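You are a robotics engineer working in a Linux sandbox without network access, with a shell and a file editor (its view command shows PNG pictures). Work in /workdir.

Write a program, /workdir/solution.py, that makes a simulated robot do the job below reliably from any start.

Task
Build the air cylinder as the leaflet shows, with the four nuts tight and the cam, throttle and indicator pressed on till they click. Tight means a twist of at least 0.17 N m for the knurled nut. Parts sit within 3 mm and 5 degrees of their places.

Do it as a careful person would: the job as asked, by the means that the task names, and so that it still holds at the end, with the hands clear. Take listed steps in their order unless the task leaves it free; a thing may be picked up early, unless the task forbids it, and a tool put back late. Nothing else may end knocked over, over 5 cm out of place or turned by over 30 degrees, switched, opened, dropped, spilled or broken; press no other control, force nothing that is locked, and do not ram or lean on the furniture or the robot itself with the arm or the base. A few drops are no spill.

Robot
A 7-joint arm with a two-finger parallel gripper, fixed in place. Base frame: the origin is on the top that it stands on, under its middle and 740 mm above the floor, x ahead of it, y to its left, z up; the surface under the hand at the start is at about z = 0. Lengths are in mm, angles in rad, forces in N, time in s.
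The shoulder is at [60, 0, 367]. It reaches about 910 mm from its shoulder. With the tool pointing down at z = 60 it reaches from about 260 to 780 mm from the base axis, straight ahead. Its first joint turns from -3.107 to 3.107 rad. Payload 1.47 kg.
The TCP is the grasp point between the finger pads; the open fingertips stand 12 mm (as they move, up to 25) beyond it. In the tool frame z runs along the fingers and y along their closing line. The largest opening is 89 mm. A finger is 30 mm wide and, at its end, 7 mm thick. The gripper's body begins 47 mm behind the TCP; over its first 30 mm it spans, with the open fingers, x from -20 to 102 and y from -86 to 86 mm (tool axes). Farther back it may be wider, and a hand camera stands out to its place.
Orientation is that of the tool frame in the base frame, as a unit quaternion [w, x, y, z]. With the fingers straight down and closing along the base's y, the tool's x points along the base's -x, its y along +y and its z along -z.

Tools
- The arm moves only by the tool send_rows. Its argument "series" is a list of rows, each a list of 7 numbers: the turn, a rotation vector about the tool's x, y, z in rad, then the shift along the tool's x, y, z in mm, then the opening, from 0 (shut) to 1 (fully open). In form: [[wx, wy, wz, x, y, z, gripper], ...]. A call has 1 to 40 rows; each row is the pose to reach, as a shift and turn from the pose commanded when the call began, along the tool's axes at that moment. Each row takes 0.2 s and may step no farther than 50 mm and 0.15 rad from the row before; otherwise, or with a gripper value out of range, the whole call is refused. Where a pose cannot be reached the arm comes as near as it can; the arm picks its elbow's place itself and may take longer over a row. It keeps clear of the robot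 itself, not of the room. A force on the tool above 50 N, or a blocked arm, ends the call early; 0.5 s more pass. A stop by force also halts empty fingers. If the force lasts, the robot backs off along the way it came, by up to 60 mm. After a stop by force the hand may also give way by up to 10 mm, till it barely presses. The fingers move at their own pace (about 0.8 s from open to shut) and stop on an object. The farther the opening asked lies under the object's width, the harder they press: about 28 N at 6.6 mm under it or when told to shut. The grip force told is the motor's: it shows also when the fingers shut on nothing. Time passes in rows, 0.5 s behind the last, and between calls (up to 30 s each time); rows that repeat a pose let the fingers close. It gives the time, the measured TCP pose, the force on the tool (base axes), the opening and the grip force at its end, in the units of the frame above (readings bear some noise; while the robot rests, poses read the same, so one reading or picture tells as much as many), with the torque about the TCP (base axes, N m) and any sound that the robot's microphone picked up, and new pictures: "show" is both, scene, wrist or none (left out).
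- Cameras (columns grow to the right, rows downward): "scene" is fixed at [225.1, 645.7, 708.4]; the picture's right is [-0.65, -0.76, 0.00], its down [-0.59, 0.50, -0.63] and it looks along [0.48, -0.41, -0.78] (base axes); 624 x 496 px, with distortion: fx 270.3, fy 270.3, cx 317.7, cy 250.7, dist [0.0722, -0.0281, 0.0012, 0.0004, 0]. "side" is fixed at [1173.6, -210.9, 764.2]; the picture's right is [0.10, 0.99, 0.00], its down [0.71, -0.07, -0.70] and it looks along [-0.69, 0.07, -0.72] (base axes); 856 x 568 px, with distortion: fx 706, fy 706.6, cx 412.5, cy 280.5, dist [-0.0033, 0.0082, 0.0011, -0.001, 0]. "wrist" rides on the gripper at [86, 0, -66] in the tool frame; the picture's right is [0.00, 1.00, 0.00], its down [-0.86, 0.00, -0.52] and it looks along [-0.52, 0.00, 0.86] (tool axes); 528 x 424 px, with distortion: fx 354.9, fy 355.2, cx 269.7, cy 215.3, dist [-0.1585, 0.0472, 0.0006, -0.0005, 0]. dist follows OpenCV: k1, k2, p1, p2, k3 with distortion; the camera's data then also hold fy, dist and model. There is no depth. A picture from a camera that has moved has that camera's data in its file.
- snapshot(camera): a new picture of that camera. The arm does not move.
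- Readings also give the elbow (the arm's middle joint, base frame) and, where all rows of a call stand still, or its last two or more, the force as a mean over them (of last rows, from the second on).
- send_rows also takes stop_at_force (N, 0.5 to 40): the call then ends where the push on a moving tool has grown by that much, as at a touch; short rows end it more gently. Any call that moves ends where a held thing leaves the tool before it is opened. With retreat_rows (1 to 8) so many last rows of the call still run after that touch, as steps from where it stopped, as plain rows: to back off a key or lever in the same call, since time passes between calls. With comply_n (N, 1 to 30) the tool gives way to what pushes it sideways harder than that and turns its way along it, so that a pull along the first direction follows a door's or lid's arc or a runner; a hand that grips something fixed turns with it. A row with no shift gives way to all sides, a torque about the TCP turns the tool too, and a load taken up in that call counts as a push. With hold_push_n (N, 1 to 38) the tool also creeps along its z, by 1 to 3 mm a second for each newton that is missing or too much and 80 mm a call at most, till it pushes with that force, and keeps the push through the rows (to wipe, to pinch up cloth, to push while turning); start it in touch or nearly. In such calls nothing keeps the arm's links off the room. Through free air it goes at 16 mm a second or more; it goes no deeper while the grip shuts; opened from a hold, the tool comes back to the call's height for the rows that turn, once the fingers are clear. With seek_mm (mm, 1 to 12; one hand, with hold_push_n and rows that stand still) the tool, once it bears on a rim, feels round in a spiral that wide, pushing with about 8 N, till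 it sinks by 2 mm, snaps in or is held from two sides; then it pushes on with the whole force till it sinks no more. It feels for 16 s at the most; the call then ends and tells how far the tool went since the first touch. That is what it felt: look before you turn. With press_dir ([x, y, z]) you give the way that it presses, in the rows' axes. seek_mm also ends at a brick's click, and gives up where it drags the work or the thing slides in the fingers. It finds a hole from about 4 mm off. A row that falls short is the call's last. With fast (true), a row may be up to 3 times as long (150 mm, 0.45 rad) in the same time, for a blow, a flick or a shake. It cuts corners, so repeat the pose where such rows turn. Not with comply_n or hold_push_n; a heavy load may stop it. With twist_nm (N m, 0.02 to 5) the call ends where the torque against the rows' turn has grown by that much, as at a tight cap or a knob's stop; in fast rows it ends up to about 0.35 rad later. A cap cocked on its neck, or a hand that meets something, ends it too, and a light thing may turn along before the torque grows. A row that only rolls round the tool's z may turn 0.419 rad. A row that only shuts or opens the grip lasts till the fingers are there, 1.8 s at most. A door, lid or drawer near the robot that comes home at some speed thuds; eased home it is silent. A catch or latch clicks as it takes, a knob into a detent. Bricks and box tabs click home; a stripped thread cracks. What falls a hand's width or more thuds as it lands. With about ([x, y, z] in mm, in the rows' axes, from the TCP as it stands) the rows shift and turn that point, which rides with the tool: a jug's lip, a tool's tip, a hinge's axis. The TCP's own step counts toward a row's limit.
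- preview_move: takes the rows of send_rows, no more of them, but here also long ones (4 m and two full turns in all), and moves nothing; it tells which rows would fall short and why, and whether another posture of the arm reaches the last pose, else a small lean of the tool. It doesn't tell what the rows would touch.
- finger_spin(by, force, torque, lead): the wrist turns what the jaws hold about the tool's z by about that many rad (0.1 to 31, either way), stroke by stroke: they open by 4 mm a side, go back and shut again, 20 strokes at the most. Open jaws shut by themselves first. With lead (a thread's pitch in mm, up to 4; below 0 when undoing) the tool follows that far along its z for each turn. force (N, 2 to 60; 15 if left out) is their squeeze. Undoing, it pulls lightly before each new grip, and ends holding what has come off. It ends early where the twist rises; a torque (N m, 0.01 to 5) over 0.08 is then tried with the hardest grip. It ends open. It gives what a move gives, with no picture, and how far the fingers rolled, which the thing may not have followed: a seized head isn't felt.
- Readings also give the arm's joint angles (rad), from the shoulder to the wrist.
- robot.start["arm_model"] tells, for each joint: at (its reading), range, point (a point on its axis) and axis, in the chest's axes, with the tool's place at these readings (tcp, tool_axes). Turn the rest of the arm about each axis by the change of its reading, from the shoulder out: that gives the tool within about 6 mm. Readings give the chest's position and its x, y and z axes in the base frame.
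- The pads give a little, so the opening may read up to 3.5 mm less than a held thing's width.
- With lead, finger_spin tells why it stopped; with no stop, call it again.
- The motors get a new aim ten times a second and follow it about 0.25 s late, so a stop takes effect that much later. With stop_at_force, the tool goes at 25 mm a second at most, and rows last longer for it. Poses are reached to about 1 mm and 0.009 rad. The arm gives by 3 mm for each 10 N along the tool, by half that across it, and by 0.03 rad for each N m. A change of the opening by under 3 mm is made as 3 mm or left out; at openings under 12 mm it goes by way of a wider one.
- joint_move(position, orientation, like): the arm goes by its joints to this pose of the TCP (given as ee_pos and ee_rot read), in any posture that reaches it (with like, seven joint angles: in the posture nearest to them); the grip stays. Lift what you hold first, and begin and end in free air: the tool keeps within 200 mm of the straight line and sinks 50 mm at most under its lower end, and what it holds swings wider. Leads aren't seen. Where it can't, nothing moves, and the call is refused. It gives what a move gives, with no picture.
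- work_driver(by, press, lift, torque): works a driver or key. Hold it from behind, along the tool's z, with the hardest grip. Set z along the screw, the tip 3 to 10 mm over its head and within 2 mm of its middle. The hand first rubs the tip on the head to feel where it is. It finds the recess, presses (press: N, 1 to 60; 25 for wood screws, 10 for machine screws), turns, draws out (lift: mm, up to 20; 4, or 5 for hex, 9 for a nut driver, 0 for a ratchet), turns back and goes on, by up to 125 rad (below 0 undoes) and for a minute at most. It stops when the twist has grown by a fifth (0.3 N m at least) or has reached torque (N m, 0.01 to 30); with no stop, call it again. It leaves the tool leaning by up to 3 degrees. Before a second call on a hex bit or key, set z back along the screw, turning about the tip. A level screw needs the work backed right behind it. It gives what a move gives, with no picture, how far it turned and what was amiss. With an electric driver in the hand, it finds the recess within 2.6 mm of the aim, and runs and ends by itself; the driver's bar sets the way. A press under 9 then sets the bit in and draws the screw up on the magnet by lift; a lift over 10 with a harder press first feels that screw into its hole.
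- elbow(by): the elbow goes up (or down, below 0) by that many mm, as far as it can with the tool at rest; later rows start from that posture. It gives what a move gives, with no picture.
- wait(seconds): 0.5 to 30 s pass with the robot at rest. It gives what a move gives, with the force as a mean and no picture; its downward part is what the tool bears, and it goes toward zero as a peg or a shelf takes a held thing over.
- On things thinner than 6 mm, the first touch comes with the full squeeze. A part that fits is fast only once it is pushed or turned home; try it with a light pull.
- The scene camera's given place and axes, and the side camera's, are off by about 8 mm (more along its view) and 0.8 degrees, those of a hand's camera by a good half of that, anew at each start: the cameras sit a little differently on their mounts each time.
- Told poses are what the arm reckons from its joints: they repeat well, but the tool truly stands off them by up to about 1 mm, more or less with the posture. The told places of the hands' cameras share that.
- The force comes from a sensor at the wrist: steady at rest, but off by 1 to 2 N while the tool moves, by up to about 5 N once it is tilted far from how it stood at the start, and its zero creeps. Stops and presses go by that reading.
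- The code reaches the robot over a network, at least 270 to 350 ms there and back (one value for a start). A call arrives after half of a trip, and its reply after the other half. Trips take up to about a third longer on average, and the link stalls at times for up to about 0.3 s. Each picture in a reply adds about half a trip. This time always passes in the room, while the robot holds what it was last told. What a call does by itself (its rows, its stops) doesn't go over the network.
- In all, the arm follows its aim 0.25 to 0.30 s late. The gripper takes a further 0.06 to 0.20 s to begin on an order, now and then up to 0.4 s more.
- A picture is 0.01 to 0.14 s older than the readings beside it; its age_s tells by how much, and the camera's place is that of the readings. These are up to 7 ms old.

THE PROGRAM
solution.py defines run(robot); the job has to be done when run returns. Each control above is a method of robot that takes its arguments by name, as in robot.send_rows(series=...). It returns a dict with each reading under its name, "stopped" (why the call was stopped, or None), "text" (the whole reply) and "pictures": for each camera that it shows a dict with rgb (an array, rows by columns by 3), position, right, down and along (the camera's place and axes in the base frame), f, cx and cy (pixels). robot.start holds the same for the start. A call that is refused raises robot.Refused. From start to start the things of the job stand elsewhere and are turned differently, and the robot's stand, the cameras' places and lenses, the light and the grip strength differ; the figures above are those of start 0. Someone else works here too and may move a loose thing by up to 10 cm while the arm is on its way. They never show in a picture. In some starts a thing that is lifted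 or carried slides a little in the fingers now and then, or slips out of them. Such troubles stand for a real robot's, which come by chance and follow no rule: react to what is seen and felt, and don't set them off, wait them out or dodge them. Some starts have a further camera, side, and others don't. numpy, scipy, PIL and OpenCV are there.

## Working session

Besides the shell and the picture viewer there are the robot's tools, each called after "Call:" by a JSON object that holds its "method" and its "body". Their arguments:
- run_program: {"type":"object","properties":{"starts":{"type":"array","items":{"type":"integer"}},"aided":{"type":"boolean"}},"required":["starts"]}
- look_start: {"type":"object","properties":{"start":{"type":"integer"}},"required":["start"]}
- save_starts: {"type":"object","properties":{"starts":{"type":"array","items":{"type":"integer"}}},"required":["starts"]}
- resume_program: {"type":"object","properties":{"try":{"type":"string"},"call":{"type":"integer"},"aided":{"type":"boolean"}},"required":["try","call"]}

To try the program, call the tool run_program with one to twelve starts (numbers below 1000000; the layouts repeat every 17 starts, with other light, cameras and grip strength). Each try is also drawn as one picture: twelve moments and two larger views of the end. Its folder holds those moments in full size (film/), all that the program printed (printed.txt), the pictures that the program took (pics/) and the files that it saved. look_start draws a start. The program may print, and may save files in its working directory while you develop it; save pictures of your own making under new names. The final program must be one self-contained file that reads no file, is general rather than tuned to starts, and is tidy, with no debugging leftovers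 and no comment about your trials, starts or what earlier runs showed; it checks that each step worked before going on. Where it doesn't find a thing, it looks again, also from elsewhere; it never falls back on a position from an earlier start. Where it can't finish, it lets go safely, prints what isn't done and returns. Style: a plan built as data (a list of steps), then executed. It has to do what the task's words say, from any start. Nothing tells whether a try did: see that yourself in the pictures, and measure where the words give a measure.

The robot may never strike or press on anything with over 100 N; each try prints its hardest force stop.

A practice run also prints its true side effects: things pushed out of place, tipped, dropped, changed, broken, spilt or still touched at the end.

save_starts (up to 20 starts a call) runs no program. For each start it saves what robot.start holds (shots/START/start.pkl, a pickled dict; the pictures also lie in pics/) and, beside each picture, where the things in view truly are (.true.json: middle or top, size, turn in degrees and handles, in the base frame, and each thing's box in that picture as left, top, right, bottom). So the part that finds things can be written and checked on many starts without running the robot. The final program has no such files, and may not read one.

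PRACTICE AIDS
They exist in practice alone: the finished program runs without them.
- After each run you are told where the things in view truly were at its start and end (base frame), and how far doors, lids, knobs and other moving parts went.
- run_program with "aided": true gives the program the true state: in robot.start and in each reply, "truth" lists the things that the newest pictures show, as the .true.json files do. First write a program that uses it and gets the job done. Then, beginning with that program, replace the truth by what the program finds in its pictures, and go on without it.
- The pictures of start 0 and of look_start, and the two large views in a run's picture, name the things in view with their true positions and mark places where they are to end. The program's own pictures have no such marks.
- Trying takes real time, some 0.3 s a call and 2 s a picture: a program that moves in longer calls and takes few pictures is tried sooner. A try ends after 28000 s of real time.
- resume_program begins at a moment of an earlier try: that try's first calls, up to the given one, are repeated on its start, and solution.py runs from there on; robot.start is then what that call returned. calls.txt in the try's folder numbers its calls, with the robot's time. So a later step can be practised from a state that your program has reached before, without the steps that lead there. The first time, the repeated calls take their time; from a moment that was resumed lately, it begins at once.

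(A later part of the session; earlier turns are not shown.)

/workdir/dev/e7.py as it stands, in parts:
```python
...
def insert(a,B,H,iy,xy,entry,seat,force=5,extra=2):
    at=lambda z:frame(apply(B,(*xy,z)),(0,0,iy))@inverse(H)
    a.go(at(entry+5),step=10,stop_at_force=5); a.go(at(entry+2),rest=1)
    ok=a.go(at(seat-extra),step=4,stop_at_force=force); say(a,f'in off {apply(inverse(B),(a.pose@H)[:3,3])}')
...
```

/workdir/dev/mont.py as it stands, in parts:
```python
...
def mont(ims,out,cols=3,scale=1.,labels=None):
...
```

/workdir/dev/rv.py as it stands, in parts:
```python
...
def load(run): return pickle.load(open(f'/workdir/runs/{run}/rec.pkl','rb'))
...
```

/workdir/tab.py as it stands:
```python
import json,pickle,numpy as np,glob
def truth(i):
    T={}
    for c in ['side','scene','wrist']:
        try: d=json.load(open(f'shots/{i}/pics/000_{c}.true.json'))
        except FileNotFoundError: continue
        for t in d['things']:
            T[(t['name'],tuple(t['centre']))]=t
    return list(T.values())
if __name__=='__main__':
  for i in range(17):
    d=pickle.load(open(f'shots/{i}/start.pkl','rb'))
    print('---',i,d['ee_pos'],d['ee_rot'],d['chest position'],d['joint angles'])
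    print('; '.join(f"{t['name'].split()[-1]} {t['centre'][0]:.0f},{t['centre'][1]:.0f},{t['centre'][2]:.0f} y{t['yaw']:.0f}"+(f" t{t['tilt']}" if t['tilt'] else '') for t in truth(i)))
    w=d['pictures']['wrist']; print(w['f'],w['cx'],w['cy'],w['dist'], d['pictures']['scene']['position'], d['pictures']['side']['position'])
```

```bash
cd /workdir; python tab.py; cat shots/3/pics/000_side.true.json | head -c 2500
```

```text
--- 0 [443.4, -133.7, 317.2] [0.0, -0.002, 1.0, 0.0] [0.0, -0.0, 367.0] [-1.862, -0.885, 1.206, 2.217, 0.822, 1.41, 2.135]
base 489,-360,63 y133; barrel 678,-519,35 y-114; piston 350,-295,64 y-42; sleeve 628,-200,10 y-99; spring 615,-293,22 y-82; cap 726,-375,18 y68; bush 568,-479,12 y-132; nut 453,-139,9 y-21; nut 231,64,9 y-161; nut 347,47,9 y-86; nut 363,-8,9 y138; cam 291,-176,12 y5; throttle 434,-5,9 y-28 t90; indicator 384,-103,8 y-105 t90; holder 258,-95,9 y135; leaflet 246,-436,133 y145
354.9 269.7 215.3 [-0.1585  0.0472  0.0006 -0.0005  0.    ] [225.1 645.7 708.4] [1173.6 -210.9  764.2]
--- 1 [462.2, -22.6, 309.0] [0.0, 0.0, 1.0, -0.002] [-0.1, -0.1, 367.1] [1.485, 1.068, -1.941, 2.224, 0.955, 1.529, 2.32]
base 484,331,63 y-173; barrel 709,207,35 y38; piston 426,22,64 y56; sleeve 663,282,10 y-167; spring 623,104,22 y78; cap 418,190,18 y-77; bush 557,130,12 y-129; nut 258,239,9 y65; nut 391,352,9 y-97; nut 278,183,9 y89; nut 505,24,9 y126; cam 298,63,12 y79; throttle 232,312,9 y-39 t90; indicator 351,315,8 y-95 t90; leaflet 495,-135,133 y-176; holder 200,115,9 y180
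354.9 269.7 215.3 [-0.1585  0.0472  0.0006 -0.0005  0.    ] [221.  493.4 708.5] [-140.1  592.7  607.9]
--- 2 [455.9, -82.2, 294.4] [0.001, -0.001, 1.0, 0.0] [-0.0, -0.0, 367.0] [-1.756, -0.949, 1.246, 2.257, 0.899, 1.401, 2.222]
base 455,-203,63 y135; barrel 555,-7,35 y-27; piston 709,-154,64 y179; sleeve 609,-215,10 y23; spring 625,-139,22 y-163; cap 626,-332,18 y110; bush 779,-419,12 y-120; nut 523,-297,9 y-180; nut 538,-78,9 y170; nut 498,34,9 y-13; nut 381,-104,9 y69; cam 319,-75,12 y86; throttle 360,90,9 y111 t90; indicator 341,12,8 y174 t90; holder 258,-25,9 y135; leaflet 223,-365,133 y138
354.9 269.7 215.3 [-0.1585  0.0472  0.0006 -0.0005  0.    ] [ 401.2 -494.2  707.9] [1331.2 -140.8  626.8]
--- 3 [329.0, -404.0, 261.4] [0.0, 0.0, 1.0, 0.0] [0.0, 0.0, 367.0] [-0.927, 0.126, -0.059, 2.087, 0.009, 0.93, 2.152]
base 321,-223,63 y158; barrel 486,-72,35 y53; piston 553,-436,64 y-69; sleeve 602,-398,10 y4; spring 456,-273,22 y143; cap 674,-328,18 y17; bush 508,-251,12 y-154; nut 626,-198,9 y26; nut 298,-72,9 y-40; nut 532,-123,9 y-6; nut 431,-12,9 y65; cam 148,-138,12 y-153; throttle 241,29,9 y129 t90; indicator 381,-87,8 y43 t90; leaflet 144,-395,133 y134; holder 187,-95,9 y135
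354.9 269.7 215.3 [-0.1585  0.0472  0.0006 -0.0005  0.    ] [399.8 491.7 550.1] [449.3 368.3 843.2]
--- 4 [232.2, -398.9, 283.0] [0.0, -0.001, 1.0, 0.0] [-0.1, -0.1, 367.1] [-1.199, -0.065, 0.035, 2.246, 0.003, 0.96, 1.976]
base 385,-284,63 y-130; barrel 563,-327,35 y155; piston 549,-638,64 y-68; sleeve 608,-587,10 y171; spring 209,-353,22 y102; cap 642,-492,18 y3; bush 297,-427,12 y-119; nut 292,-211,9 y-139; nut 395,-148,9 y-79; nut 479,-354,9 y128; nut 200,-130,9 y171; cam 314,-153,12 y128; throttle 252,-65,9 y83 t90; indicator 349,-38,8 y174 t90; leaflet 122,-542,133 y142; holder 152,-201,9 y135
354.9 269.7 215.3 [-0.1585  0.0472  0.0006 -0.0005  0.    ] [ 402.6 -644.6  707.9] [232.7 256.9 729. ]
--- 5 [383.1, -329.1, 335.0] [0.0, 0.0, 1.0, 0.0] [-0.0, 0.1, 367.0] [-0.819, -0.033, 0.023, 2.054, 0.002, 1.119, 2.346]
base 428,-255,63 y59; barrel 740,-285,35 y150; piston 513,-432,64 y-30; sleeve 443,-418,10 y-43; spring 263,-315,22 y-167; cap 584,-324,18 y72; bush 330,-173,12 y-53; nut 228,8,9 y-65; nut 382,-99,9 y-127; nut 409,2,9 y124; nut 552,-124,9 y-78; cam 519,-174,12 y-167; throttle 348,-38,9 y-82 t90; indicator 162,18,8 y136 t90; leaflet 164,-440,133 y132; holder 187,-95,9 y135
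354.9 269.7 215.3 [-0.1585  0.0472  0.0006 -0.0005  0.    ] [ 224.2 -494.7  548.6] [1160.3 -231.4  608.2]
--- 6 [346.3, 139.8, 336.5] [0.0, 0.0, 1.0, 0.0] [-0.1, 0.0, 367.0] [1.077, -0.621, -0.527, 2.492, -0.316, 1.22, -2.393]
base 483,248,63 y-6; barrel 736,109,35 y-53; piston 641,211,64 y-49; sleeve 636,-38,10 y-152; spring 826,294,22 y-164; cap 798,11,18 y-20; bush 604,329,12 y-104; nut 637,155,9 y172; nut 382,131,9 y121; nut 365,62,9 y160; nut 462,119,9 y-36; cam 396,8,12 y-116; throttle 220,245,9 y-82 t90; indicator 314,275,8 y-82 t90; holder 250,65,9 y180; leaflet 419,-196,133 y-179
354.9 269.7 215.3 [-0.1585  0.0472  0.0006 -0.0005  0.    ] [ 54.  494.3 708.7] [1119.3  711.  1171.1]
--- 7 [368.7, -310.0, 249.9] [0.0, -0.001, 1.0, 0.0] [-0.1, -0.1, 366.8] [-0.78, -0.005, -0.009, 2.285, 0.0, 0.864, 2.353]
base 367,-292,63 y135; barrel 437,-371,35 y53; piston 505,-332,64 y54; sleeve 363,-133,10 y149; spring 211,-329,22 y172; cap 692,-533,18 y157; bush 452,-436,12 y-91; nut 535,-230,9 y-53; nut 443,-149,9 y-7; nut 201,-144,9 y-2; nut 353,-38,9 y-168; cam 217,-15,12 y176; throttle 300,-172,9 y-31 t90; indicator 318,-102,8 y63 t90; holder 152,-201,9 y135; leaflet 188,-594,133 y140
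354.9 269.7 215.3 [-0.1585  0.0472  0.0006 -0.0005  0.    ] [ 223.6 -642.9  549.7] [202.2 295.9 749.8]
--- 8 [411.1, 212.3, 334.6] [0.0, 0.0, 1.0, 0.0] [0.1, -0.1, 367.1] [0.935, -0.215, -0.367, 2.231, -0.086, 1.114, -2.527]
base 472,34,63 y176; barrel 777,-19,35 y66; piston 645,170,64 y124; sleeve 745,-107,10 y0; spring 542,-85,22 y-154; cap 842,169,18 y-93; bush 594,79,12 y74; nut 516,226,9 y23; nut 370,18,9 y-151; nut 459,160,9 y7; nut 583,36,9 y34; cam 296,182,12 y138; throttle 240,205,9 y-158 t90; indicator 354,-72,8 y137 t90; holder 250,-35,9 y180
354.9 269.7 215.3 [-0.1585  0.0472  0.0006 -0.0005  0.    ] [402.9 643.7 548.7] [1103.1  694.2  618.9]
--- 9 [456.3, -77.5, 279.0] [0.001, 0.0, 1.0, 0.0] [0.0, -0.0, 367.2] [-1.747, -0.951, 1.281, 2.283, 0.923, 1.367, 2.229]
base 536,-134,63 y111; barrel 799,-368,35 y-81; piston 507,-382,64 y-151; sleeve 685,-214,10 y-27; spring 571,-272,22 y-28; cap 790,-241,18 y-42; bush 613,-328,12 y-43; nut 407,5,9 y154; nut 460,-17,9 y-77; nut 365,97,9 y-133; nut 343,166,9 y-113; cam 531,41,12 y-118; throttle 370,-168,9 y-133 t90; indicator 467,-313,8 y134 t90; holder 293,-60,9 y135; leaflet 223,-363,133 y129
354.9 269.7 215.3 [-0.1585  0.0472  0.0006 -0.0005  0.    ] [ 56.6 646.  709.4] [1246.  -283.9  653.5]
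--- 10 [407.6, -344.1, 356.3] [0.0, 0.0, 1.0, 0.0] [0.1, 0.0, 367.1] [-0.73, 0.047, -0.052, 1.901, 0.003, 1.194, 2.36]
base 332,-304,63 y-82; barrel 624,-478,35 y108; piston 477,-439,64 y14; sleeve 505,-495,10 y58; spring 588,-277,22 y-48; cap 718,-406,18 y-110; bush 623,-571,12 y-14; nut 274,-160,9 y-128; nut 294,-99,9 y118; nut 351,-2,9 y-102; nut 248,11,9 y84; cam 370,-144,12 y-158; throttle 456,-240,9 y144 t90; indicator 168,-234,8 y81 t90; leaflet 148,-464,133 y135; holder 187,-166,9 y135
354.9 269.7 215.3 [-0.1585  0.0472  0.0006 -0.0005  0.    ] [ 224.1 -494.5  548.7] [ 982.6 -231.9  882.2]
--- 11 [462.8, -6.1, 320.4] [0.001, -0.001, 1.0, 0.001] [0.1, 0.0, 367.0] [1.513, 1.082, -1.969, 2.203, 0.953, 1.569, 2.351]
base 612,263,63 y15; barrel 430,352,35 y-56; piston 799,51,64 y176; sleeve 734,400,10 y-141; spring 667,47,22 y100; cap 797,294,18 y15; bush 503,114,12 y-27; nut 434,418,9 y-166; nut 448,231,9 y38; nut 191,367,9 y89; nut 171,187,9 y134; cam 137,251,12 y-47; throttle 396,228,9 y-85 t90; indicator 300,392,8 y-73 t90; leaflet 377,-84,133 y179; holder 250,165,9 y180
354.9 269.7 215.3 [-0.1585  0.0472  0.0006 -0.0005  0.    ] [402.5 643.  709.1] [-248.8  951.5  924.2]
--- 12 [474.5, 245.0, 300.9] [0.0, 0.0, 1.0, 0.0] [0.1, -0.2, 367.2] [0.218, 0.068, 0.323, 2.042, -0.026, 1.035, -2.588]
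base 405,-158,63 y-108; barrel 596,-143,35 y-56; piston 716,-440,64 y129; sleeve 497,-337,10 y-116; spring 814,-355,22 y-56; cap 632,-338,18 y168; bush 458,65,12 y28; nut 573,-218,9 y27; nut 386,9,9 y157; nut 272,207,9 y-147; nut 544,25,9 y-114; cam 296,50,12 y33; throttle 507,-18,9 y-88 t90; indicator 412,111,8 y39 t90
354.9 269.7 215.3 [-0.1585  0.0472  0.0006 -0.0005  0.    ] [ 53.1 640.9 552.4] [1347.8 -151.2  647.7]
--- 13 [525.9, -93.8, 261.2] [0.001, -0.001, 1.0, 0.0] [-0.1, 0.0, 367.1] [1.129, 0.853, -1.602, 2.059, 0.906, 1.278, 2.299]
base 420,-308,63 y-64; barrel 562,-266,35 y-62; piston 488,-481,64 y76; sleeve 258,-210,10 y-120; spring 247,-321,22 y-148; cap 642,-328,18 y-3; bush 333,-411,12 y-12; nut 459,-158,9 y-33; nut 522,-139,9 y157; nut 335,-182,9 y23; nut 343,-10,9 y-52; cam 334,-82,12 y26; throttle 377,-140,9 y-105 t90; indicator 412,-49,8 y-178 t90; holder 187,-166,9 y135
354.9 269.7 215.3 [-0.1585  0.0472  0.0006 -0.0005  0.    ] [ 399.7 -642.9  708.9] [1099.  -251.9  572.9]
--- 14 [462.2, -21.1, 302.9] [-0.001, 0.0, 1.0, 0.002] [0.0, -0.0, 367.1] [1.494, 1.052, -1.927, 2.234, 0.956, 1.508, 2.327]
base 538,158,63 y-173; barrel 631,305,35 y-65; piston 908,207,64 y-17; sleeve 666,124,10 y28; spring 774,7,22 y-22; cap 726,233,18 y-96; bush 795,-55,12 y-24; nut 199,152,9 y-141; nut 403,136,9 y105; nut 335,213,9 y-40; nut 346,319,9 y62; cam 313,124,12 y-156; throttle 417,202,9 y-147 t90; indicator 183,231,8 y-167 t90; leaflet 395,-141,133 y165; holder 250,65,9 y180
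354.9 269.7 215.3 [-0.1585  0.0472  0.0006 -0.0005  0.    ] [ 53.5 642.6 710. ] [  7.5 664.7 660.9]
--- 15 [325.8, -304.5, 346.8] [0.0, 0.0, 1.0, 0.0] [0.1, -0.0, 366.9] [-0.93, -0.23, 0.07, 2.227, 0.017, 1.145, 2.272]
base 404,-318,63 y130; barrel 484,-502,35 y12; piston 611,-440,64 y48; sleeve 583,-226,10 y25; spring 300,-402,22 y135; cap 729,-423,18 y-34; bush 286,-144,12 y18; nut 232,-83,9 y-141; nut 416,-32,9 y112; nut 350,-170,9 y-22; nut 404,-127,9 y-70; cam 301,-290,12 y10; throttle 298,-52,9 y82 t90; indicator 331,-231,8 y85 t90; leaflet 247,-556,133 y133; holder 187,-166,9 y135
354.9 269.7 215.3 [-0.1585  0.0472  0.0006 -0.0005  0.    ] [ 401.3 -642.9  548.9] [459.1 337.1 779.9]
--- 16 [471.4, 75.6, 303.7] [0.001, 0.0, 1.0, 0.0] [0.0, -0.1, 366.8] [1.723, -0.812, -1.274, 2.208, -0.796, 1.328, -2.332]
base 512,-274,63 y50; barrel 439,-372,35 y-135; piston 652,-240,64 y-157; sleeve 496,-99,10 y135; spring 457,-143,22 y-25; cap 552,-581,18 y-3; bush 703,-389,12 y68; nut 196,71,9 y27; nut 264,-74,9 y43; nut 328,22,9 y-112; nut 385,-153,9 y179; cam 347,-32,12 y-43; throttle 290,-293,9 y37 t90; indicator 283,-205,8 y55 t90; holder 223,-131,9 y135
354.9 269.7 215.3 [-0.1585  0.0472  0.0006 -0.0005  0.    ] [ 58.4 646.6 711.3] [463.2 601.3 629.1]
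{"time_s": 0.0, "things": [{"name": "cylinder base", "centre": [321.0, -223.0, 63.0], "size": [110.0, 140.0, 126.0], "yaw": 158.0, "tilt": 0, "foot_top_z": [0.0, 126.0], "box": [462, 237, 570, 379]}, {"name": "cylinder barrel", "centre": [486.0, -72.0, 35.0], "size": [47.0, 47.0, 70.0], "yaw": 53.0, "tilt": 0, "foot_top_z": [0.0, 70.0], "box": [373, 380, 413, 443]}, {"name": "piston", "centre": [553.0, -436.0, 64.0], "size": [39.0, 39.0, 128.0], "yaw": -69.0, "tilt": 0, "foot_top_z": [0.0, 128.0], "box": [344, 151, 369, 222]}, {"name": "stop sleeve", "centre": [602.0, -398.0, 10.0], "size": [20.0, 19.0, 20.0], "yaw": 4.0, "tilt": 0, "foot_top_z": [0.0, 20.0], "box": [316, 219, 330, 237]}, {"name": "return spring", "centre": [456.0, -273.0, 22.0], "size": [36.0, 36.0, 43.0], "yaw": 143.0, "tilt": 0, "foot_top_z": [0.0, 43.0], "box": [406, 269, 432, 307]}, {"name": "front cap", "centre": [674.0, -328.0, 18.0], "size": [76.0, 76.0, 35.0], "yaw": 17.0, "tilt": 0, "foot_top_z": [0.0, 35.0], "box": [239, 236, 301, 291]}, {"name": "guide bush", "centre": [508.0, -251.0, 12.0], "size": [22.0, 21.0, 24.0], "yaw": -154.0, "tilt": 0, "foot_top_z": [0.0, 24.0], "box": [373, 293, 389, 315]}, {"name": "knurled nut", "centre": [626.0, -198.0, 9.0], "size": [22.0, 22.0, 17.0], "yaw": 26.0, "tilt": 0, "foot_top_z": [0.0, 17.0], "box": [284, 328, 302, 346]}, {"name": "knurled nut", "centre": [298.0, -72.0, 9.0], "size": [22.0, 22.0, 17.0], "yaw": -40.0, "tilt": 0, "foot_top_z": [0.0, 17.0], "box": [536, 412, 555, 432]}, {"name": "knurled nut", "centre": [532.0, -123.0, 9.0], "size": [22.0, 22.0, 17.0], "yaw": -6.0, "tilt": 0, "foot_top_z": [0.0, 17.0], "box": [350, 375, 368, 396]}, {"name": "knurled nut", "centre": [431.0, -12.0, 9.0], "size": [22.0, 22.0, 17.0], "yaw": 65.0, "tilt": 0, "foot_top_z":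 [0.0, 17.0], "box": [429, 456, 448, 478]}, {"name": "trip cam", "centre": [148.0, -138.0, 12.0], "size": [22.0, 22.0, 23.0], "yaw": -153.0, "tilt": 0, "foot_top_z": [0.0, 23.0], "box": [646, 366, 667, 387]}, {"name": "air throttle", "centre": [241.0, 29.0, 9.0], "size": [17.0, 17.0, 48.0], "yaw": 129.0, "tilt": 90, "foot_top_z": [0.0, 17.0], "box": [586, 485, 623, 522]}, {"name": "pressure indicator", "centre": [381.0, -87.0, 8.0], "size": [16.0, 16.0, 41.0], "yaw": 43.0, "tilt": 90, "foot_top_z": [0.0, 16.0], "box": [464, 401, 490, 425]}, {"name": "leaflet", "centre": [144.0, -395.0, 133.0], "size": [420.0, 193.0, 265.0], "yaw": 134.0, "tilt": 0, "foot_top_z": [0.0, 265.0], "b
```

View /workdir/start0/pics/000_side.png

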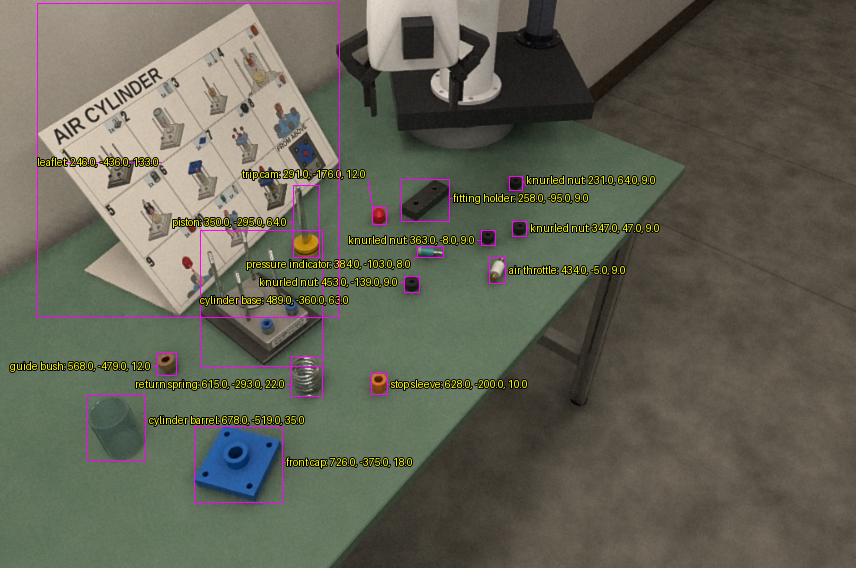

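View /workdir/start0/pics/000_scene.png

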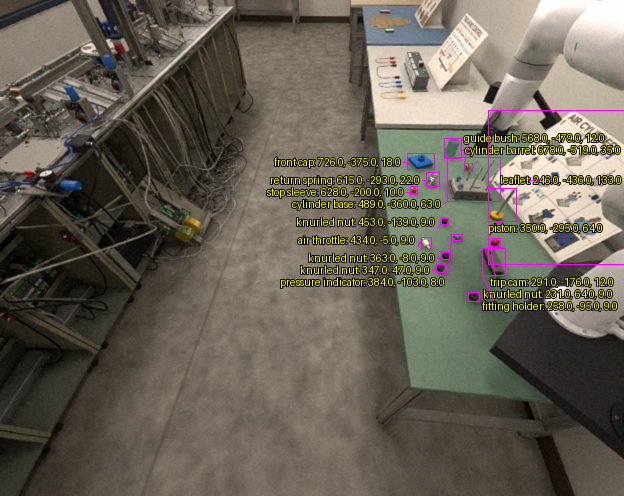

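```bash
cd /workdir; grep -n "turn\|stroke\|tight" runs/014_start30/printed.txt | cut -c1-230 | head -90; ls runs/014_start30; cat runs/014_start30/*.txt | tail -5 | cut -c1-300
```

```text
69:[141 t=255.8 rt=221] stroke 2.1 J7 2.576 p [ 447.4 -263.2  152.2] aim [ 446.6 -262.8  152.6] F [ 1.9 -1.3 -1.3] M [-0.11, -0.05, 0.01] gap 21.7 28.2  []
70:[144 t=265.0 rt=235] stroke 7.3 J7 2.569 p [ 446.1 -263.3  149.4] aim [ 446.46 -263.13  149.88] F [ 2.7 -2.6  0.2] M [-0.1, -0.06, 0.01] gap 21.7 27.6  []
71:[147 t=274.9 rt=249] stroke 12.5 J7 2.557 p [ 446.1 -263.5  149.4] aim [ 446.52 -262.92  149.73] F [-2.2 -1.2  1.1] M [0.01, 0.0, -0.01] gap 21.7 27.7  []
72:[150 t=284.1 rt=258] stroke 17.7 J7 2.559 p [ 445.9 -263.4  148.9] aim [ 446.29 -263.13  149.44] F [-0.1 -1.5  0.4] M [0.04, -0.01, 0.01] gap 21.7 28.1  []
73:[153 t=294.2 rt=272] stroke 22.9 J7 2.56 p [ 446.  -263.3  148.8] aim [ 446.36 -263.06  149.43] F [-1.1 -1.5  0.4] M [-0.1, 0.01, -0.03] gap 21.7 27.8  []
74:[156 t=304.1 rt=283] stroke 28.1 J7 2.55 p [ 446.7 -263.5  148.8] aim [ 446.57 -263.35  149.37] F [ 1.9 -0.2  0.2] M [-0.06, -0.01, -0.03] gap 21.7 27.9  []
75:[159 t=313.3 rt=296] stroke 33.3 J7 2.555 p [ 446.1 -263.2  149.5] aim [ 446.39 -263.05  149.73] F [-1.8 -1.5  0.7] M [-0.02, -0.01, 0.0] gap 21.7 28.0  []
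76:[162 t=321.6 rt=306] stroke 35.8 J7 0.01 p [ 446.6 -263.4  148.9] aim [ 446.55 -263.16  149.55] F [ 3.2 -2.6  0.3] M [-0.14, 0.03, 0.02] gap 22.0 27.4  []
78:[168 t=331.9 rt=321] turn 0 p [ 446.4 -262.5  149.6] aim [ 446.42 -262.86  149.62] F [ 1.2 -0.1  0.3] M [-0.04, 0.01, -0.01] gap 22.0 28.1  []
79:[169 t=333.8 rt=327] turn 1 p [ 446.6 -262.6  149.5] aim [ 446.42 -262.86  149.62] F [ 3.6  0.9 -3.6] M [-0.1, 0.07, 0.03] gap 22.0 27.7  []
80:[170 t=335.6 rt=330] turn 2 p [ 446.7 -262.2  149.6] aim [ 446.42 -262.86  149.62] F [ 3.4  0.9 -3.6] M [0.01, 0.02, 0.01] gap 22.0 27.7  []
81:[171 t=337.5 rt=333] turn 3 p [ 446.8 -262.3  149.6] aim [ 446.42 -262.86  149.62] F [ 3.5  0.8 -3.6] M [-0.01, 0.06, 0.02] gap 22.0 28.1  []
82:[172 t=339.4 rt=336] turn 4 p [ 447.1 -262.3  149.6] aim [ 446.42 -262.86  149.62] F [ 3.   0.9 -3.2] M [-0.06, -0.09, 0.02] gap 22.0 27.6  []
83:[173 t=341.3 rt=338] turn 5 p [ 447.1 -262.6  149.6] aim [ 446.42 -262.86  149.62] F [ 3.1  0.6 -4. ] M [-0.18, -0.11, 0.02] gap 22.0 27.5  []
85:[175 t=343.8 rt=343] turn 6 p [ 447.2 -262.6  149.6] aim [ 446.42 -262.86  149.62] F [ 3.5  0.4 -3.3] M [-0.02, -0.03, 0.04] gap 22.0 27.6  []
86:[176 t=345.6 rt=346] turn 7 p [ 447.2 -262.8  149.7] aim [ 446.42 -262.86  149.62] F [ 3.8  0.5 -3.6] M [0.0, -0.05, 0.03] gap 22.0 27.8  []
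88:[178 t=348.1 rt=352] turn 8 p [ 446.9 -262.8  149.7] aim [ 446.42 -262.86  149.62] F [ 3.7  1.  -3.7] M [-0.02, -0.08, 0.02] gap 22.0 27.9  []
89:[179 t=350.0 rt=355] turn 9 p [ 446.7 -262.9  149.7] aim [ 446.42 -262.86  149.62] F [ 4.1  0.8 -3.4] M [0.0, -0.02, -0.01] gap 22.0 28.0  []
91:[181 t=352.4 rt=360] turn 10 p [ 446.8 -263.   149.6] aim [ 446.42 -262.86  149.62] F [ 1.7  0.1 -2.9] M [-0.11, 0.02, 0.0] gap 22.0 27.1  []
92:[182 t=354.3 rt=363] turn 11 p [ 446.9 -263.2  149.6] aim [ 446.42 -262.86  149.62] F [ 2.  -2.  -3.7] M [-0.06, -0.04, 0.01] gap 22.0 27.7  []
94:[184 t=356.8 rt=368] turn 12 p [ 446.7 -263.3  149.6] aim [ 446.42 -262.86  149.62] F [ 2.3 -1.9 -3.6] M [-0.11, 0.03, 0.04] gap 22.0 27.6  []
95:[185 t=358.6 rt=373] turn 13 p [ 446.4 -263.4  149.6] aim [ 446.42 -262.86  149.62] F [ 2.3 -1.5 -4.2] M [-0.18, -0.03, 0.03] gap 22.0 28.1  []
97:[187 t=361.1 rt=378] turn 14 p [ 446.3 -263.5  149.6] aim [ 446.42 -262.86  149.62] F [ 2.9 -2.3 -3.9] M [-0.08, 0.05, 0.0] gap 22.0 27.8  []
98:[188 t=362.9 rt=382] turn 15 p [ 445.9 -263.6  149.6] aim [ 446.42 -262.86  149.62] F [ 1.4  0.  -2.7] M [-0.09, 0.05, 0.02] gap 22.0 28.2  []
100:   T 191 tight [('base', [419.0, -307.0, 63.0], -64.0, 0, [0.0, 126.0]), ('cap', [433.0, -300.0, 113.0], -63.0, 1, [94.0, 132.0]), ('nut', [445.0, -263.0, 122.0], -157.0, 0, [114.0, 131.0])]
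111:[211 t=399.6 rt=414] stroke 2.2 J7 2.473 p [ 420.8 -337.7  151.6] aim [ 420.  -337.   151.9] F [ 1.5 -1.9 -0.7] M [-0.07, 0.08, 0.02] gap 21.7 27.6  []
112:[214 t=408.9 rt=424] stroke 7.4 J7 2.452 p [ 420.  -337.4  148.5] aim [ 420.64 -337.3   149.32] F [-1.5 -1.4  0.5] M [-0.08, 0.06, 0.02] gap 22.0 27.5  []
113:[217 t=418.4 rt=437] stroke 12.6 J7 2.464 p [ 420.2 -337.8  148.9] aim [ 420.89 -337.23  149.76] F [-2.4 -1.4  0.5] M [-0.05, -0.03, 0.03] gap 22.0 27.8  []
114:[220 t=428.2 rt=448] stroke 17.8 J7 2.464 p [ 419.4 -337.4  148.5] aim [ 421.07 -337.17  149.58] F [-2.6 -1.2  0.7] M [-0.08, -0.02, 0.03] gap 22.0 27.6  []
115:[223 t=437.5 rt=459] stroke 23.0 J7 2.468 p [ 420.2 -337.4  149.1] aim [ 420.62 -337.28  149.54] F [-1.8 -0.9  0.2] M [-0.04, 0.0, 0.03] gap 22.0 28.0  []
116:[226 t=447.1 rt=471] stroke 28.2 J7 2.457 p [ 420.2 -337.7  149. ] aim [ 420.6  -337.42  149.54] F [-2.2 -0.7  0.9] M [-0.04, 0.04, -0.01] gap 22.0 28.1  []
117:[229 t=457.2 rt=485] stroke 33.4 J7 2.452 p [ 419.8 -337.4  148.8] aim [ 420.48 -337.2   149.43] F [-2.  -0.8  0.6] M [-0.11, 0.0, 0.08] gap 22.0 27.9  []
118:[232 t=465.1 rt=494] stroke 34.6 J7 -1.302 p [ 421.4 -336.7  149.8] aim [ 421.4 -336.7  149.8] F [0.5 1.6 0.6] M [-0.09, 0.07, -0.01] gap 21.7 28.5 stopped in row 5: the torque grew by the amount asked; the commanded pose is n
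120:[238 t=479.8 rt=519] turn 1.1380913878186583 p [ 420.8 -337.4  149.5] aim [ 420.8 -337.4  149.5] F [0.1 1.4 0.8] M [-0.11, -0.03, -0.05] gap 21.1 28.3 stopped in row 21: the torque grew by the amount asked; the commanded pose 
121:[239 t=481.3 rt=522] turn 0 p [ 420.8 -337.4  149.5] aim [ 420.8 -337.4  149.5] F [-0.5  0.3  0.8] M [-0.1, 0.02, 0.13] gap 21.1 28.2  []
122:[240 t=482.7 rt=524] turn 1 p [ 420.8 -337.5  149.5] aim [ 420.8  -337.43  149.5 ] F [-0.3  1.6  1.4] M [-0.19, -0.03, 0.11] gap 21.1 27.5  []
123:[241 t=484.3 rt=528] turn 2 p [ 420.8 -337.5  149.5] aim [ 420.8  -337.45  149.5 ] F [-0.3  0.4  1.1] M [-0.11, 0.03, 0.12] gap 21.1 27.8  []
124:[242 t=485.7 rt=531] turn 3 p [ 420.9 -337.6  149.4] aim [ 420.83 -337.5   149.47] F [0.1 0.9 0.9] M [-0.12, -0.05, 0.11] gap 21.1 27.5  []
125:[243 t=487.2 rt=534] turn 4 p [ 420.9 -337.6  149.4] aim [ 420.85 -337.53  149.45] F [-0.6  0.5  1.6] M [0.0, 0.0, 0.08] gap 21.1 27.7  []
126:[244 t=488.7 rt=537] turn 5 p [ 420.9 -337.6  149.4] aim [ 420.87 -337.55  149.43] F [0.3 1.  0.8] M [-0.15, -0.03, 0.1] gap 21.1 28.1  []
127:[245 t=490.2 rt=539] turn 6 p [ 420.9 -337.7  149.4] aim [ 420.88 -337.59  149.42] F [-0.5  0.4  0.9] M [-0.07, -0.05, 0.12] gap 21.1 28.0  []
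128:[246 t=491.6 rt=542] turn 7 p [ 420.8 -337.7  149.4] aim [ 420.85 -337.63  149.42] F [-0.1  0.5  1.1] M [-0.01, -0.01, 0.08] gap 21.1 27.9  []
129:   T 248 tight [('base', [419.0, -307.0, 63.0], -64.0, 0, [0.0, 126.0]), ('cap', [432.0, -300.0, 113.0], -64.0, 0, [95.0, 130.0]), ('nut', [445.0, -263.0, 122.0], -157.0, 0, [114.0, 131.0]), ('nut', [420.0, -338.0, 123.0], -17
140:[268 t=527.3 rt=571] stroke 2.1 J7 2.559 p [ 471.  -312.7  152.2] aim [ 470.3 -312.   152.5] F [ 3.7 -2.2 -3. ] M [-0.1, -0.05, 0.03] gap 22.0 27.8  []
141:[271 t=536.8 rt=584] stroke 7.3 J7 2.539 p [ 470.4 -312.6  149. ] aim [ 470.57 -312.48  149.58] F [-0.9 -0.8  0.6] M [-0.06, -0.02, 0.0] gap 22.0 27.8  []
142:[274 t=546.2 rt=594] stroke 12.5 J7 2.534 p [ 470.3 -312.6  149.3] aim [ 470.54 -312.29  149.69] F [-1.6 -0.7  1.2] M [-0.09, 0.03, 0.02] gap 22.0 28.1  []
143:[277 t=555.6 rt=603] stroke 17.7 J7 2.532 p [ 470.2 -312.7  149. ] aim [ 470.47 -312.3   149.51] F [-1.2 -1.1  0.7] M [-0.09, -0.01, -0.02] gap 22.0 27.7  []
144:[280 t=564.6 rt=613] stroke 22.9 J7 2.531 p [ 470.2 -312.5  149.2] aim [ 470.7 -312.2  149.6] F [-1.3 -0.6  0.8] M [-0.11, -0.04, -0.01] gap 22.0 27.3  []
145:[283 t=573.7 rt=623] stroke 28.1 J7 2.529 p [ 470.  -312.5  148.7] aim [ 470.45 -312.2   149.36] F [-1.7  0.1  0.6] M [-0.06, 0.01, -0.01] gap 21.7 28.1  []
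146:[286 t=583.2 rt=632] stroke 33.4 J7 2.534 p [ 470.7 -312.4  149.4] aim [ 470.76 -312.05  149.66] F [ 1.3 -1.6  0.5] M [-0.1, 0.01, 0.03] gap 21.7 28.3  []
147:[289 t=591.6 rt=642] stroke 35.8 J7 0.016 p [ 471.9 -313.2  149.1] aim [ 470.61 -312.22  149.58] F [ 4.5 -0.7  0.5] M [-0.2, -0.12, 0.04] gap 21.1 28.3  []
149:[295 t=606.0 rt=664] turn 0.8542740085073377 p [ 471.2 -312.3  150. ] aim [ 471.2 -312.3  150. ] F [0.3 1.6 1. ] M [-0.11, 0.02, -0.02] gap 21.7 28.0 stopped in row 24: the torque grew by the amount asked; the commanded pose i
150:[296 t=607.4 rt=669] turn 0 p [ 471.2 -312.3  149.9] aim [ 471.2  -312.3   149.97] F [1.  0.5 0.5] M [-0.19, 0.05, 0.19] gap 21.7 28.2  []
151:[297 t=608.9 rt=673] turn 1 p [ 471.2 -312.4  149.9] aim [ 471.2  -312.33  149.95] F [-0.5  0.9  0.6] M [-0.18, -0.03, 0.12] gap 21.7 28.3  []
152:[298 t=610.4 rt=676] turn 2 p [ 471.2 -312.4  149.9] aim [ 471.2  -312.35  149.93] F [0.  1.1 0.9] M [-0.1, -0.02, 0.16] gap 21.7 28.1  []
153:[299 t=611.9 rt=679] turn 3 p [ 471.2 -312.4  149.9] aim [ 471.2  -312.35  149.93] F [-1.2  1.4  1.8] M [-0.21, 0.03, 0.14] gap 21.7 28.0  []
154:[300 t=613.4 rt=682] turn 4 p [ 471.3 -312.4  149.9] aim [ 471.23 -312.37  149.92] F [0.3 0.4 0.6] M [-0.12, -0.01, 0.25] gap 21.7 27.8  []
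155:[301 t=614.9 rt=685] turn 5 p [ 471.2 -312.6  150. ] aim [ 471.22 -312.44  149.95] F [-0.1  0.4  0.6] M [-0.07, 0.03, 0.25] gap 21.7 28.1  []
156:[302 t=616.4 rt=687] turn 6 p [ 471.4 -312.7  149.9] aim [ 471.27 -312.52  149.93] F [0.2 0.6 0.4] M [-0.13, 0.02, 0.24] gap 22.0 27.7  []
157:[303 t=617.9 rt=689] turn 7 p [ 471.6 -312.8  149.9] aim [ 471.37 -312.6   149.92] F [-0.1  0.5  0.7] M [-0.07, -0.01, 0.18] gap 22.0 27.5  []
158:   T 305 tight [('base', [419.0, -307.0, 63.0], -63.0, 0, [0.0, 126.0]), ('cap', [432.0, -300.0, 113.0], -64.0, 0, [95.0, 130.0]), ('nut', [445.0, -262.0, 122.0], -156.0, 0, [114.0, 131.0]), ('nut', [420.0, -337.0, 123.0], -17
169:[325 t=656.1 rt=719] stroke 2.2 J7 2.66 p [ 395.3 -287.3  152. ] aim [ 395.44 -287.37  152.28] F [0.2 0.7 1. ] M [-0.14, 0.0, -0.01] gap 21.7 28.0  []
170:[328 t=665.3 rt=729] stroke 7.4 J7 2.649 p [ 394.4 -287.   149.2] aim [ 395.26 -287.11  149.73] F [-2.2  0.1  1.2] M [-0.17, 0.1, 0.02] gap 21.1 27.7  []
171:[331 t=674.6 rt=739] stroke 12.6 J7 2.651 p [ 394.8 -287.1  149.1] aim [ 395.1  -286.92  149.48] F [-0.9 -1.3  0.8] M [-0.13, 0.02, 0.0] gap 21.1 28.5  []
172:[334 t=684.4 rt=748] stroke 17.8 J7 2.648 p [ 394.7 -287.2  148.6] aim [ 395.09 -287.01  149.31] F [-1.6 -1.5  0.4] M [-0.12, 0.03, 0.04] gap 21.7 27.9  []
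173:[337 t=693.7 rt=757] stroke 23.0 J7 2.628 p [ 395.2 -287.4  149.2] aim [ 395.14 -286.87  149.79] F [ 2.4 -1.   0.7] M [-0.27, -0.02, 0.03] gap 21.7 28.3  []
174:[340 t=702.9 rt=770] stroke 28.2 J7 2.63 p [ 394.5 -287.2  149.1] aim [ 394.97 -286.99  149.54] F [-0.8 -1.7  0.6] M [-0.14, 0.02, 0.05] gap 21.7 27.4  []
175:[343 t=712.0 rt=782] stroke 33.4 J7 2.648 p [ 394.5 -287.3  149.1] aim [ 394.99 -287.04  149.52] F [-1.3 -1.3  0.5] M [-0.12, 0.02, 0.0] gap 21.7 28.1  []
176:[346 t=720.5 rt=796] stroke 35.8 J7 -0.026 p [ 395.9 -287.5  149.1] aim [ 395.58 -287.14  149.46] F [ 1.7 -0.7  0.6] M [-0.06, 0.0, -0.01] gap 21.7 28.0  []
178:[352 t=733.3 rt=816] turn 1.3235823055573324 p [ 395.6 -287.1  149.9] aim [ 395.6 -287.1  149.9] F [0.5 0.3 0.8] M [-0.05, 0.02, -0.02] gap 22.0 28.5 stopped in row 18: the torque grew by the amount asked; the commanded pose i
179:[353 t=734.8 rt=819] turn 0 p [ 395.6 -287.1  149.9] aim [ 395.6 -287.1  149.9] F [0.  1.3 2.4] M [-0.03, 0.15, 0.1] gap 22.0 27.7  []
180:[354 t=736.3 rt=821] turn 1 p [ 395.7 -287.1  149.9] aim [ 395.63 -287.1   149.9 ] F [ 0.7 -0.1  0.5] M [-0.02, 0.05, 0.14] gap 22.0 28.3  []
181:[355 t=737.8 rt=824] turn 2 p [ 395.6 -287.2  149.9] aim [ 395.62 -287.13  149.9 ] F [1.3 0.1 0.5] M [-0.09, 0.01, 0.11] gap 21.7 28.2  []
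182:[356 t=739.3 rt=826] turn 3 p [ 396.1 -287.   149.8] aim [ 395.76 -287.09  149.87] F [0.7 0.5 0.6] M [-0.1, 0.04, 0.07] gap 21.7 27.9  []
183:[357 t=740.8 rt=829] turn 4 p [ 395.9 -287.2  149.8] aim [ 395.81 -287.12  149.85] F [0.4 0.6 0.9] M [-0.1, 0.09, 0.13] gap 21.1 27.6  []
184:[358 t=742.3 rt=832] turn 5 p [ 396.  -287.1  149.8] aim [ 395.86 -287.12  149.83] F [-0.5  0.4  1.9] M [-0.07, 0.08, 0.13] gap 21.1 28.1  []
185:[359 t=743.8 rt=835] turn 6 p [ 396.  -287.2  149.8] aim [ 395.9  -287.14  149.82] F [0.6 0.8 1.1] M [-0.15, 0.09, 0.12] gap 21.1 28.0  []
186:[360 t=745.3 rt=838] turn 7 p [ 396.1 -287.3  149.8] aim [ 395.96 -287.19  149.82] F [-0.1  0.4  0.8] M [-0.04, -0.01, 0.14] gap 21.1 27.9  []
187:   T 362 tight [('base', [419.0, -307.0, 63.0], -63.0, 0, [0.0, 126.0]), ('cap', [432.0, -300.0, 113.0], -64.0, 0, [95.0, 130.0]), ('nut', [445.0, -262.0, 122.0], -156.0, 0, [114.0, 131.0]), ('nut', [420.0, -337.0, 123.0], -17
calls.txt
film
film.png
pics
printed.txt
rec.pkl
solution.py
    ~~~~~~^^^^^^^^^^^^^^^^^^^^^^^^^^^^^^^^^^^^^^^^^^^^^^^^^^^^^^^
  File "solution.py", line 494, in travel
    assert a.go(goal),a.stopped
           ~~~~^^^^^^
AssertionError: None
```

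```bash
cd /workdir; cat dev/mont.py; python - <<'E'
import pickle,sys
sys.path.insert(0,'dev')
from mont import mont
L=pickle.load(open('runs/005_start2/log.pkl','rb'))
print(type(L),len(L))
ims=[];ks=[]
for k,e in enumerate(L):
    o=e[-1] if isinstance(e,tuple) else e
    if isinstance(o,dict) and 'wrist' in o.get('pictures',{}):
        ims.append(o['pictures']['wrist']['rgb']); ks.append(k); print(k,o['pictures']['wrist']['position'],o['pictures']['wrist']['along'])
mont(ims[:9],'v/m.png',3,1,ks[:9])
E
```

```text
import sys,pickle,numpy as np,cv2
from PIL import Image
def mont(ims,out,cols=3,scale=1.,labels=None):
    ims=[cv2.resize(i,None,fx=scale,fy=scale,interpolation=cv2.INTER_CUBIC if scale>1 else cv2.INTER_AREA) if scale!=1 else i.copy() for i in ims]
    h=max(i.shape[0] for i in ims); w=max(i.shape[1] for i in ims)
    rows=-(-len(ims)//cols); W=np.zeros((rows*h,cols*w,3),np.uint8)
    for k,i in enumerate(ims):
        i=np.ascontiguousarray(i)
        if labels: cv2.putText(i,str(labels[k]),(4,16),0,.55,(255,255,0),1,cv2.LINE_AA)
        W[(k//cols)*h:(k//cols)*h+i.shape[0],(k%cols)*w:(k%cols)*w+i.shape[1]]=i
    Image.fromarray(W).save(out)
<class 'list'> 45Traceback (most recent call last):
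  File "<stdin>", line 11, in <module>
  File "/workdir/dev/mont.py", line 5, in mont
    h=max(i.shape[0] for i in ims); w=max(i.shape[1] for i in ims)
ValueError: max() iterable argument is empty
```

```bash
cd /workdir; sed -n 225,240p runs/014_start30/calls.txt | cut -c1-200; cat > solution.py <<'E'
import numpy as np, math
def run(robot):
    def nuts():
        r=robot.snapshot(camera='wrist')
        return [(t['centre'],t['yaw'],t['foot_top_z']) for t in r['truth'] if 'nut' in t['name'] and t['centre'][2]>50 and t['centre'][1]<-320]
    def tq(n=5):
        R=[robot.send_rows(series=[[0,0,0,0,0,0,0]]) for _ in range(n)]
        return np.round(np.mean([r['moment'][2] for r in R]),3),R[-1]['finger_gap'],R[-1]['force']
    print(robot.start['text']); print(tq(),nuts())
    for rep in range(1):
        robot.send_rows(series=[[0,0,0,0,0,0,.3]]*2); robot.send_rows(series=[[0,0,-.4*k,0,0,0,.3] for k in range(1,4)]); robot.send_rows(series=[[0,0,0,0,0,0,0]]*2)
        for k in range(30):
            robot.send_rows(series=[[0,0,.05,0,0,0,0],[0,0,.1,0,0,0,0]])
            print(k,tq(4),nuts())
    robot.send_rows(series=[[0,0,0,0,0,0,.3]]*2); robot.send_rows(series=[[0,0,-.4*k,0,0,0,.3] for k in range(1,6)]); print(nuts())
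    for t in (.2,.3,.5):
        r=robot.finger_spin(by=2,force=28,torque=t,lead=1); print(r['text']); print(nuts())
E
```

```text
225 443.0 s send_rows
226 447.1 s send_rows
227 451.2 s send_rows
228 452.3 s send_rows
229 457.2 s send_rows
230 461.2 s send_rows
231 462.3 s send_rows
232 465.1 s send_rows
233 466.6 s send_rows
234 466.9 s snapshot
235 468.8 s send_rows
236 469.8 s send_rows
237 471.5 s send_rows
238 479.8 s send_rows
239 481.3 s send_rows
240 482.7 s send_rows
```

Call:
{"method": "resume_program", "body": {"try": "014_start30", "call": 232, "aided": true}}

```text
start 30: the program ran to its end; ended at 706 s after 198 calls; force stops 0; side effects: none; picture: runs/015_start30/film.png
truly, at the start (base frame, mm): cylinder base middle [420.0, -308.0, 63.0], turned -64.0 degrees; cylinder barrel middle [562.0, -266.0, 35.0], turned -62.0 degrees; piston middle [488.0, -481.0, 64.0], turned 76.0 degrees; stop sleeve middle [258.0, -210.0, 10.0], turned -120.0 degrees; return spring middle [247.0, -321.0, 22.0], turned -148.0 degrees; front cap middle [642.0, -328.0, 18.0], turned -3.0 degrees; guide bush middle [333.0, -411.0, 12.0], turned -12.0 degrees; knurled nut middle [459.0, -158.0, 9.0], turned -33.0 degrees; knurled nut middle [522.0, -139.0, 9.0], turned 157.0 degrees; knurled nut middle [335.0, -182.0, 9.0], turned 23.0 degrees; knurled nut middle [343.0, -10.0, 9.0], turned -52.0 degrees; trip cam middle [334.0, -82.0, 12.0], turned 26.0 degrees; air throttle middle [377.0, -140.0, 9.0], turned -105.0 degrees; pressure indicator middle [412.0, -49.0, 8.0], turned -178.0 degrees; leaflet middle [207.0, -513.0, 133.0], turned 138.0 degrees; fitting holder middle [187.0, -166.0, 9.0], turned 135.0 degrees
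truly, at the end (base frame, mm): cylinder base middle [419.0, -307.0, 63.0], turned -64.0 degrees; cylinder barrel middle [432.0, -300.0, 65.0], turned -97.0 degrees; piston middle [433.0, -299.0, 99.0], turned 60.0 degrees; stop sleeve middle [433.0, -299.0, 61.0], turned -134.0 degrees; return spring middle [433.0, -301.0, 73.0], turned -150.0 degrees; front cap middle [432.0, -300.0, 112.0], turned -64.0 degrees; guide bush middle [333.0, -411.0, 12.0], turned -12.0 degrees; knurled nut middle [446.0, -263.0, 122.0], turned -156.0 degrees; knurled nut middle [420.0, -338.0, 122.0], turned 109.0 degrees; knurled nut middle [335.0, -182.0, 9.0], turned 23.0 degrees; knurled nut middle [343.0, -10.0, 9.0], turned -52.0 degrees; trip cam middle [334.0, -82.0, 12.0], turned 26.0 degrees; air throttle middle [377.0, -140.0, 9.0], turned -105.0 degrees; pressure indicator middle [412.0, -49.0, 8.0], turned -178.0 degrees; leaflet middle [207.0, -513.0, 133.0], turned 138.0 degrees; fitting holder middle [187.0, -166.0, 9.0], turned 135.0 degrees
, 131.0])]
20 (np.float64(0.02), 21.1, [0.2, 0.9, 0.8]) [([420.0, -338.0, 123.0], -178.0, [114.0, 131.0])]
21 (np.float64(0.042), 21.1, [0.0, 0.4, 0.7]) [([420.0, -338.0, 123.0], 177.0, [114.0, 131.0])]
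22 (np.float64(0.058), 21.1, [-0.2, 0.6, 0.9]) [([420.0, -338.0, 123.0], 172.0, [114.0, 131.0])]
23 (np.float64(0.053), 21.1, [-0.4, 1.1, 1.3]) [([420.0, -338.0, 123.0], 166.0, [114.0, 131.0])]
24 (np.float64(0.045), 21.1, [-0.3, 0.1, 0.5]) [([420.0, -338.0, 123.0], 161.0, [114.0, 131.0])]
25 (np.float64(0.06), 21.1, [-0.1, 0.6, 0.6]) [([420.0, -338.0, 123.0], 155.0, [114.0, 131.0])]
26 (np.float64(0.057), 21.1, [1.8, -1.9, 0.5]) [([420.0, -338.0, 123.0], 150.0, [114.0, 131.0])]
27 (np.float64(0.058), 21.1, [-0.5, 0.6, 1.7]) [([420.0, -338.0, 123.0], 145.0, [114.0, 131.0])]
28 (np.float64(0.062), 21.1, [-3.4, 0.0, 1.2]) [([420.0, -338.0, 123.0], 139.0, [114.0, 131.0])]
29 (np.float64(0.082), 21.7, [-2.4, -1.2, 0.7]) [([420.0, -338.0, 123.0], 133.0, [114.0, 131.0])]
[([420.0, -338.0, 123.0], 133.0, [114.0, 131.0])]
t: 677.6
ee_pos: [420.9, -337.3, 149.6]
ee_rot: [0.002, 0.934, 0.358, -0.001]
force: [0.2, 0.6, 0.6]
mean force: [0.1, 0.68, 0.58]
moment: [-0.1, 0.02, 0.01]
finger_gap: 33.5
grasp_force: 0.1
joint angles: [-1.054, 0.368, 0.307, 2.145, -0.187, 0.649, -1.349]
elbow: [148.9, -124.0, 622.1]
chest position: [0.1, -0.1, 367.1]
chest axes: [[1.0, 0.0, 0.0], [0.0, 1.0, 0.0], [0.0, 0.0, 1.0]]
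fingers rolled: 0.017
strokes: 2
stopped: the twist at the wrist rose to the torque asked for
[([420.0, -338.0, 123.0], 119.0, [114.0, 131.0])]
t: 695.1
ee_pos: [420.3, -336.9, 148.9]
ee_rot: [0.002, 0.751, -0.66, 0.002]
force: [0.4, 0.7, 0.4]
mean force: [0.33, 0.51, 0.53]
moment: [-0.12, 0.05, 0.02]
finger_gap: 32.5
grasp_force: 0.1
joint angles: [-0.489, 0.363, -0.265, 2.15, 0.148, 0.642, 0.585]
elbow: [187.0, -82.8, 623.2]
chest position: [0.1, -0.1, 367.1]
chest axes: [[1.0, 0.0, 0.0], [0.0, 1.0, 0.0], [0.0, 0.0, 1.0]]
fingers rolled: 2.007
strokes: 3
[([420.0, -338.0, 122.0], 109.0, [114.0, 131.0])]
t: 705.0
ee_pos: [420.1, -337.4, 148.8]
ee_rot: [0.002, 0.149, 0.989, -0.001]
force: [0.1, 0.6, 0.3]
mean force: [0.17, 0.61, 0.52]
moment: [-0.08, 0.0, 0.02]
finger_gap: 32.9
grasp_force: 0.2
joint angles: [-0.056, 0.463, -0.714, 2.131, 0.468, 0.702, 2.358]
elbow: [224.2, -44.1, 612.0]
chest position: [0.1, -0.1, 367.1]
chest axes: [[1.0, 0.0, 0.0], [0.0, 1.0, 0.0], [0.0, 0.0, 1.0]]
fingers rolled: 2.007
strokes: 2
[([420.0, -338.0, 122.0], 109.0, [114.0, 131.0])]
```

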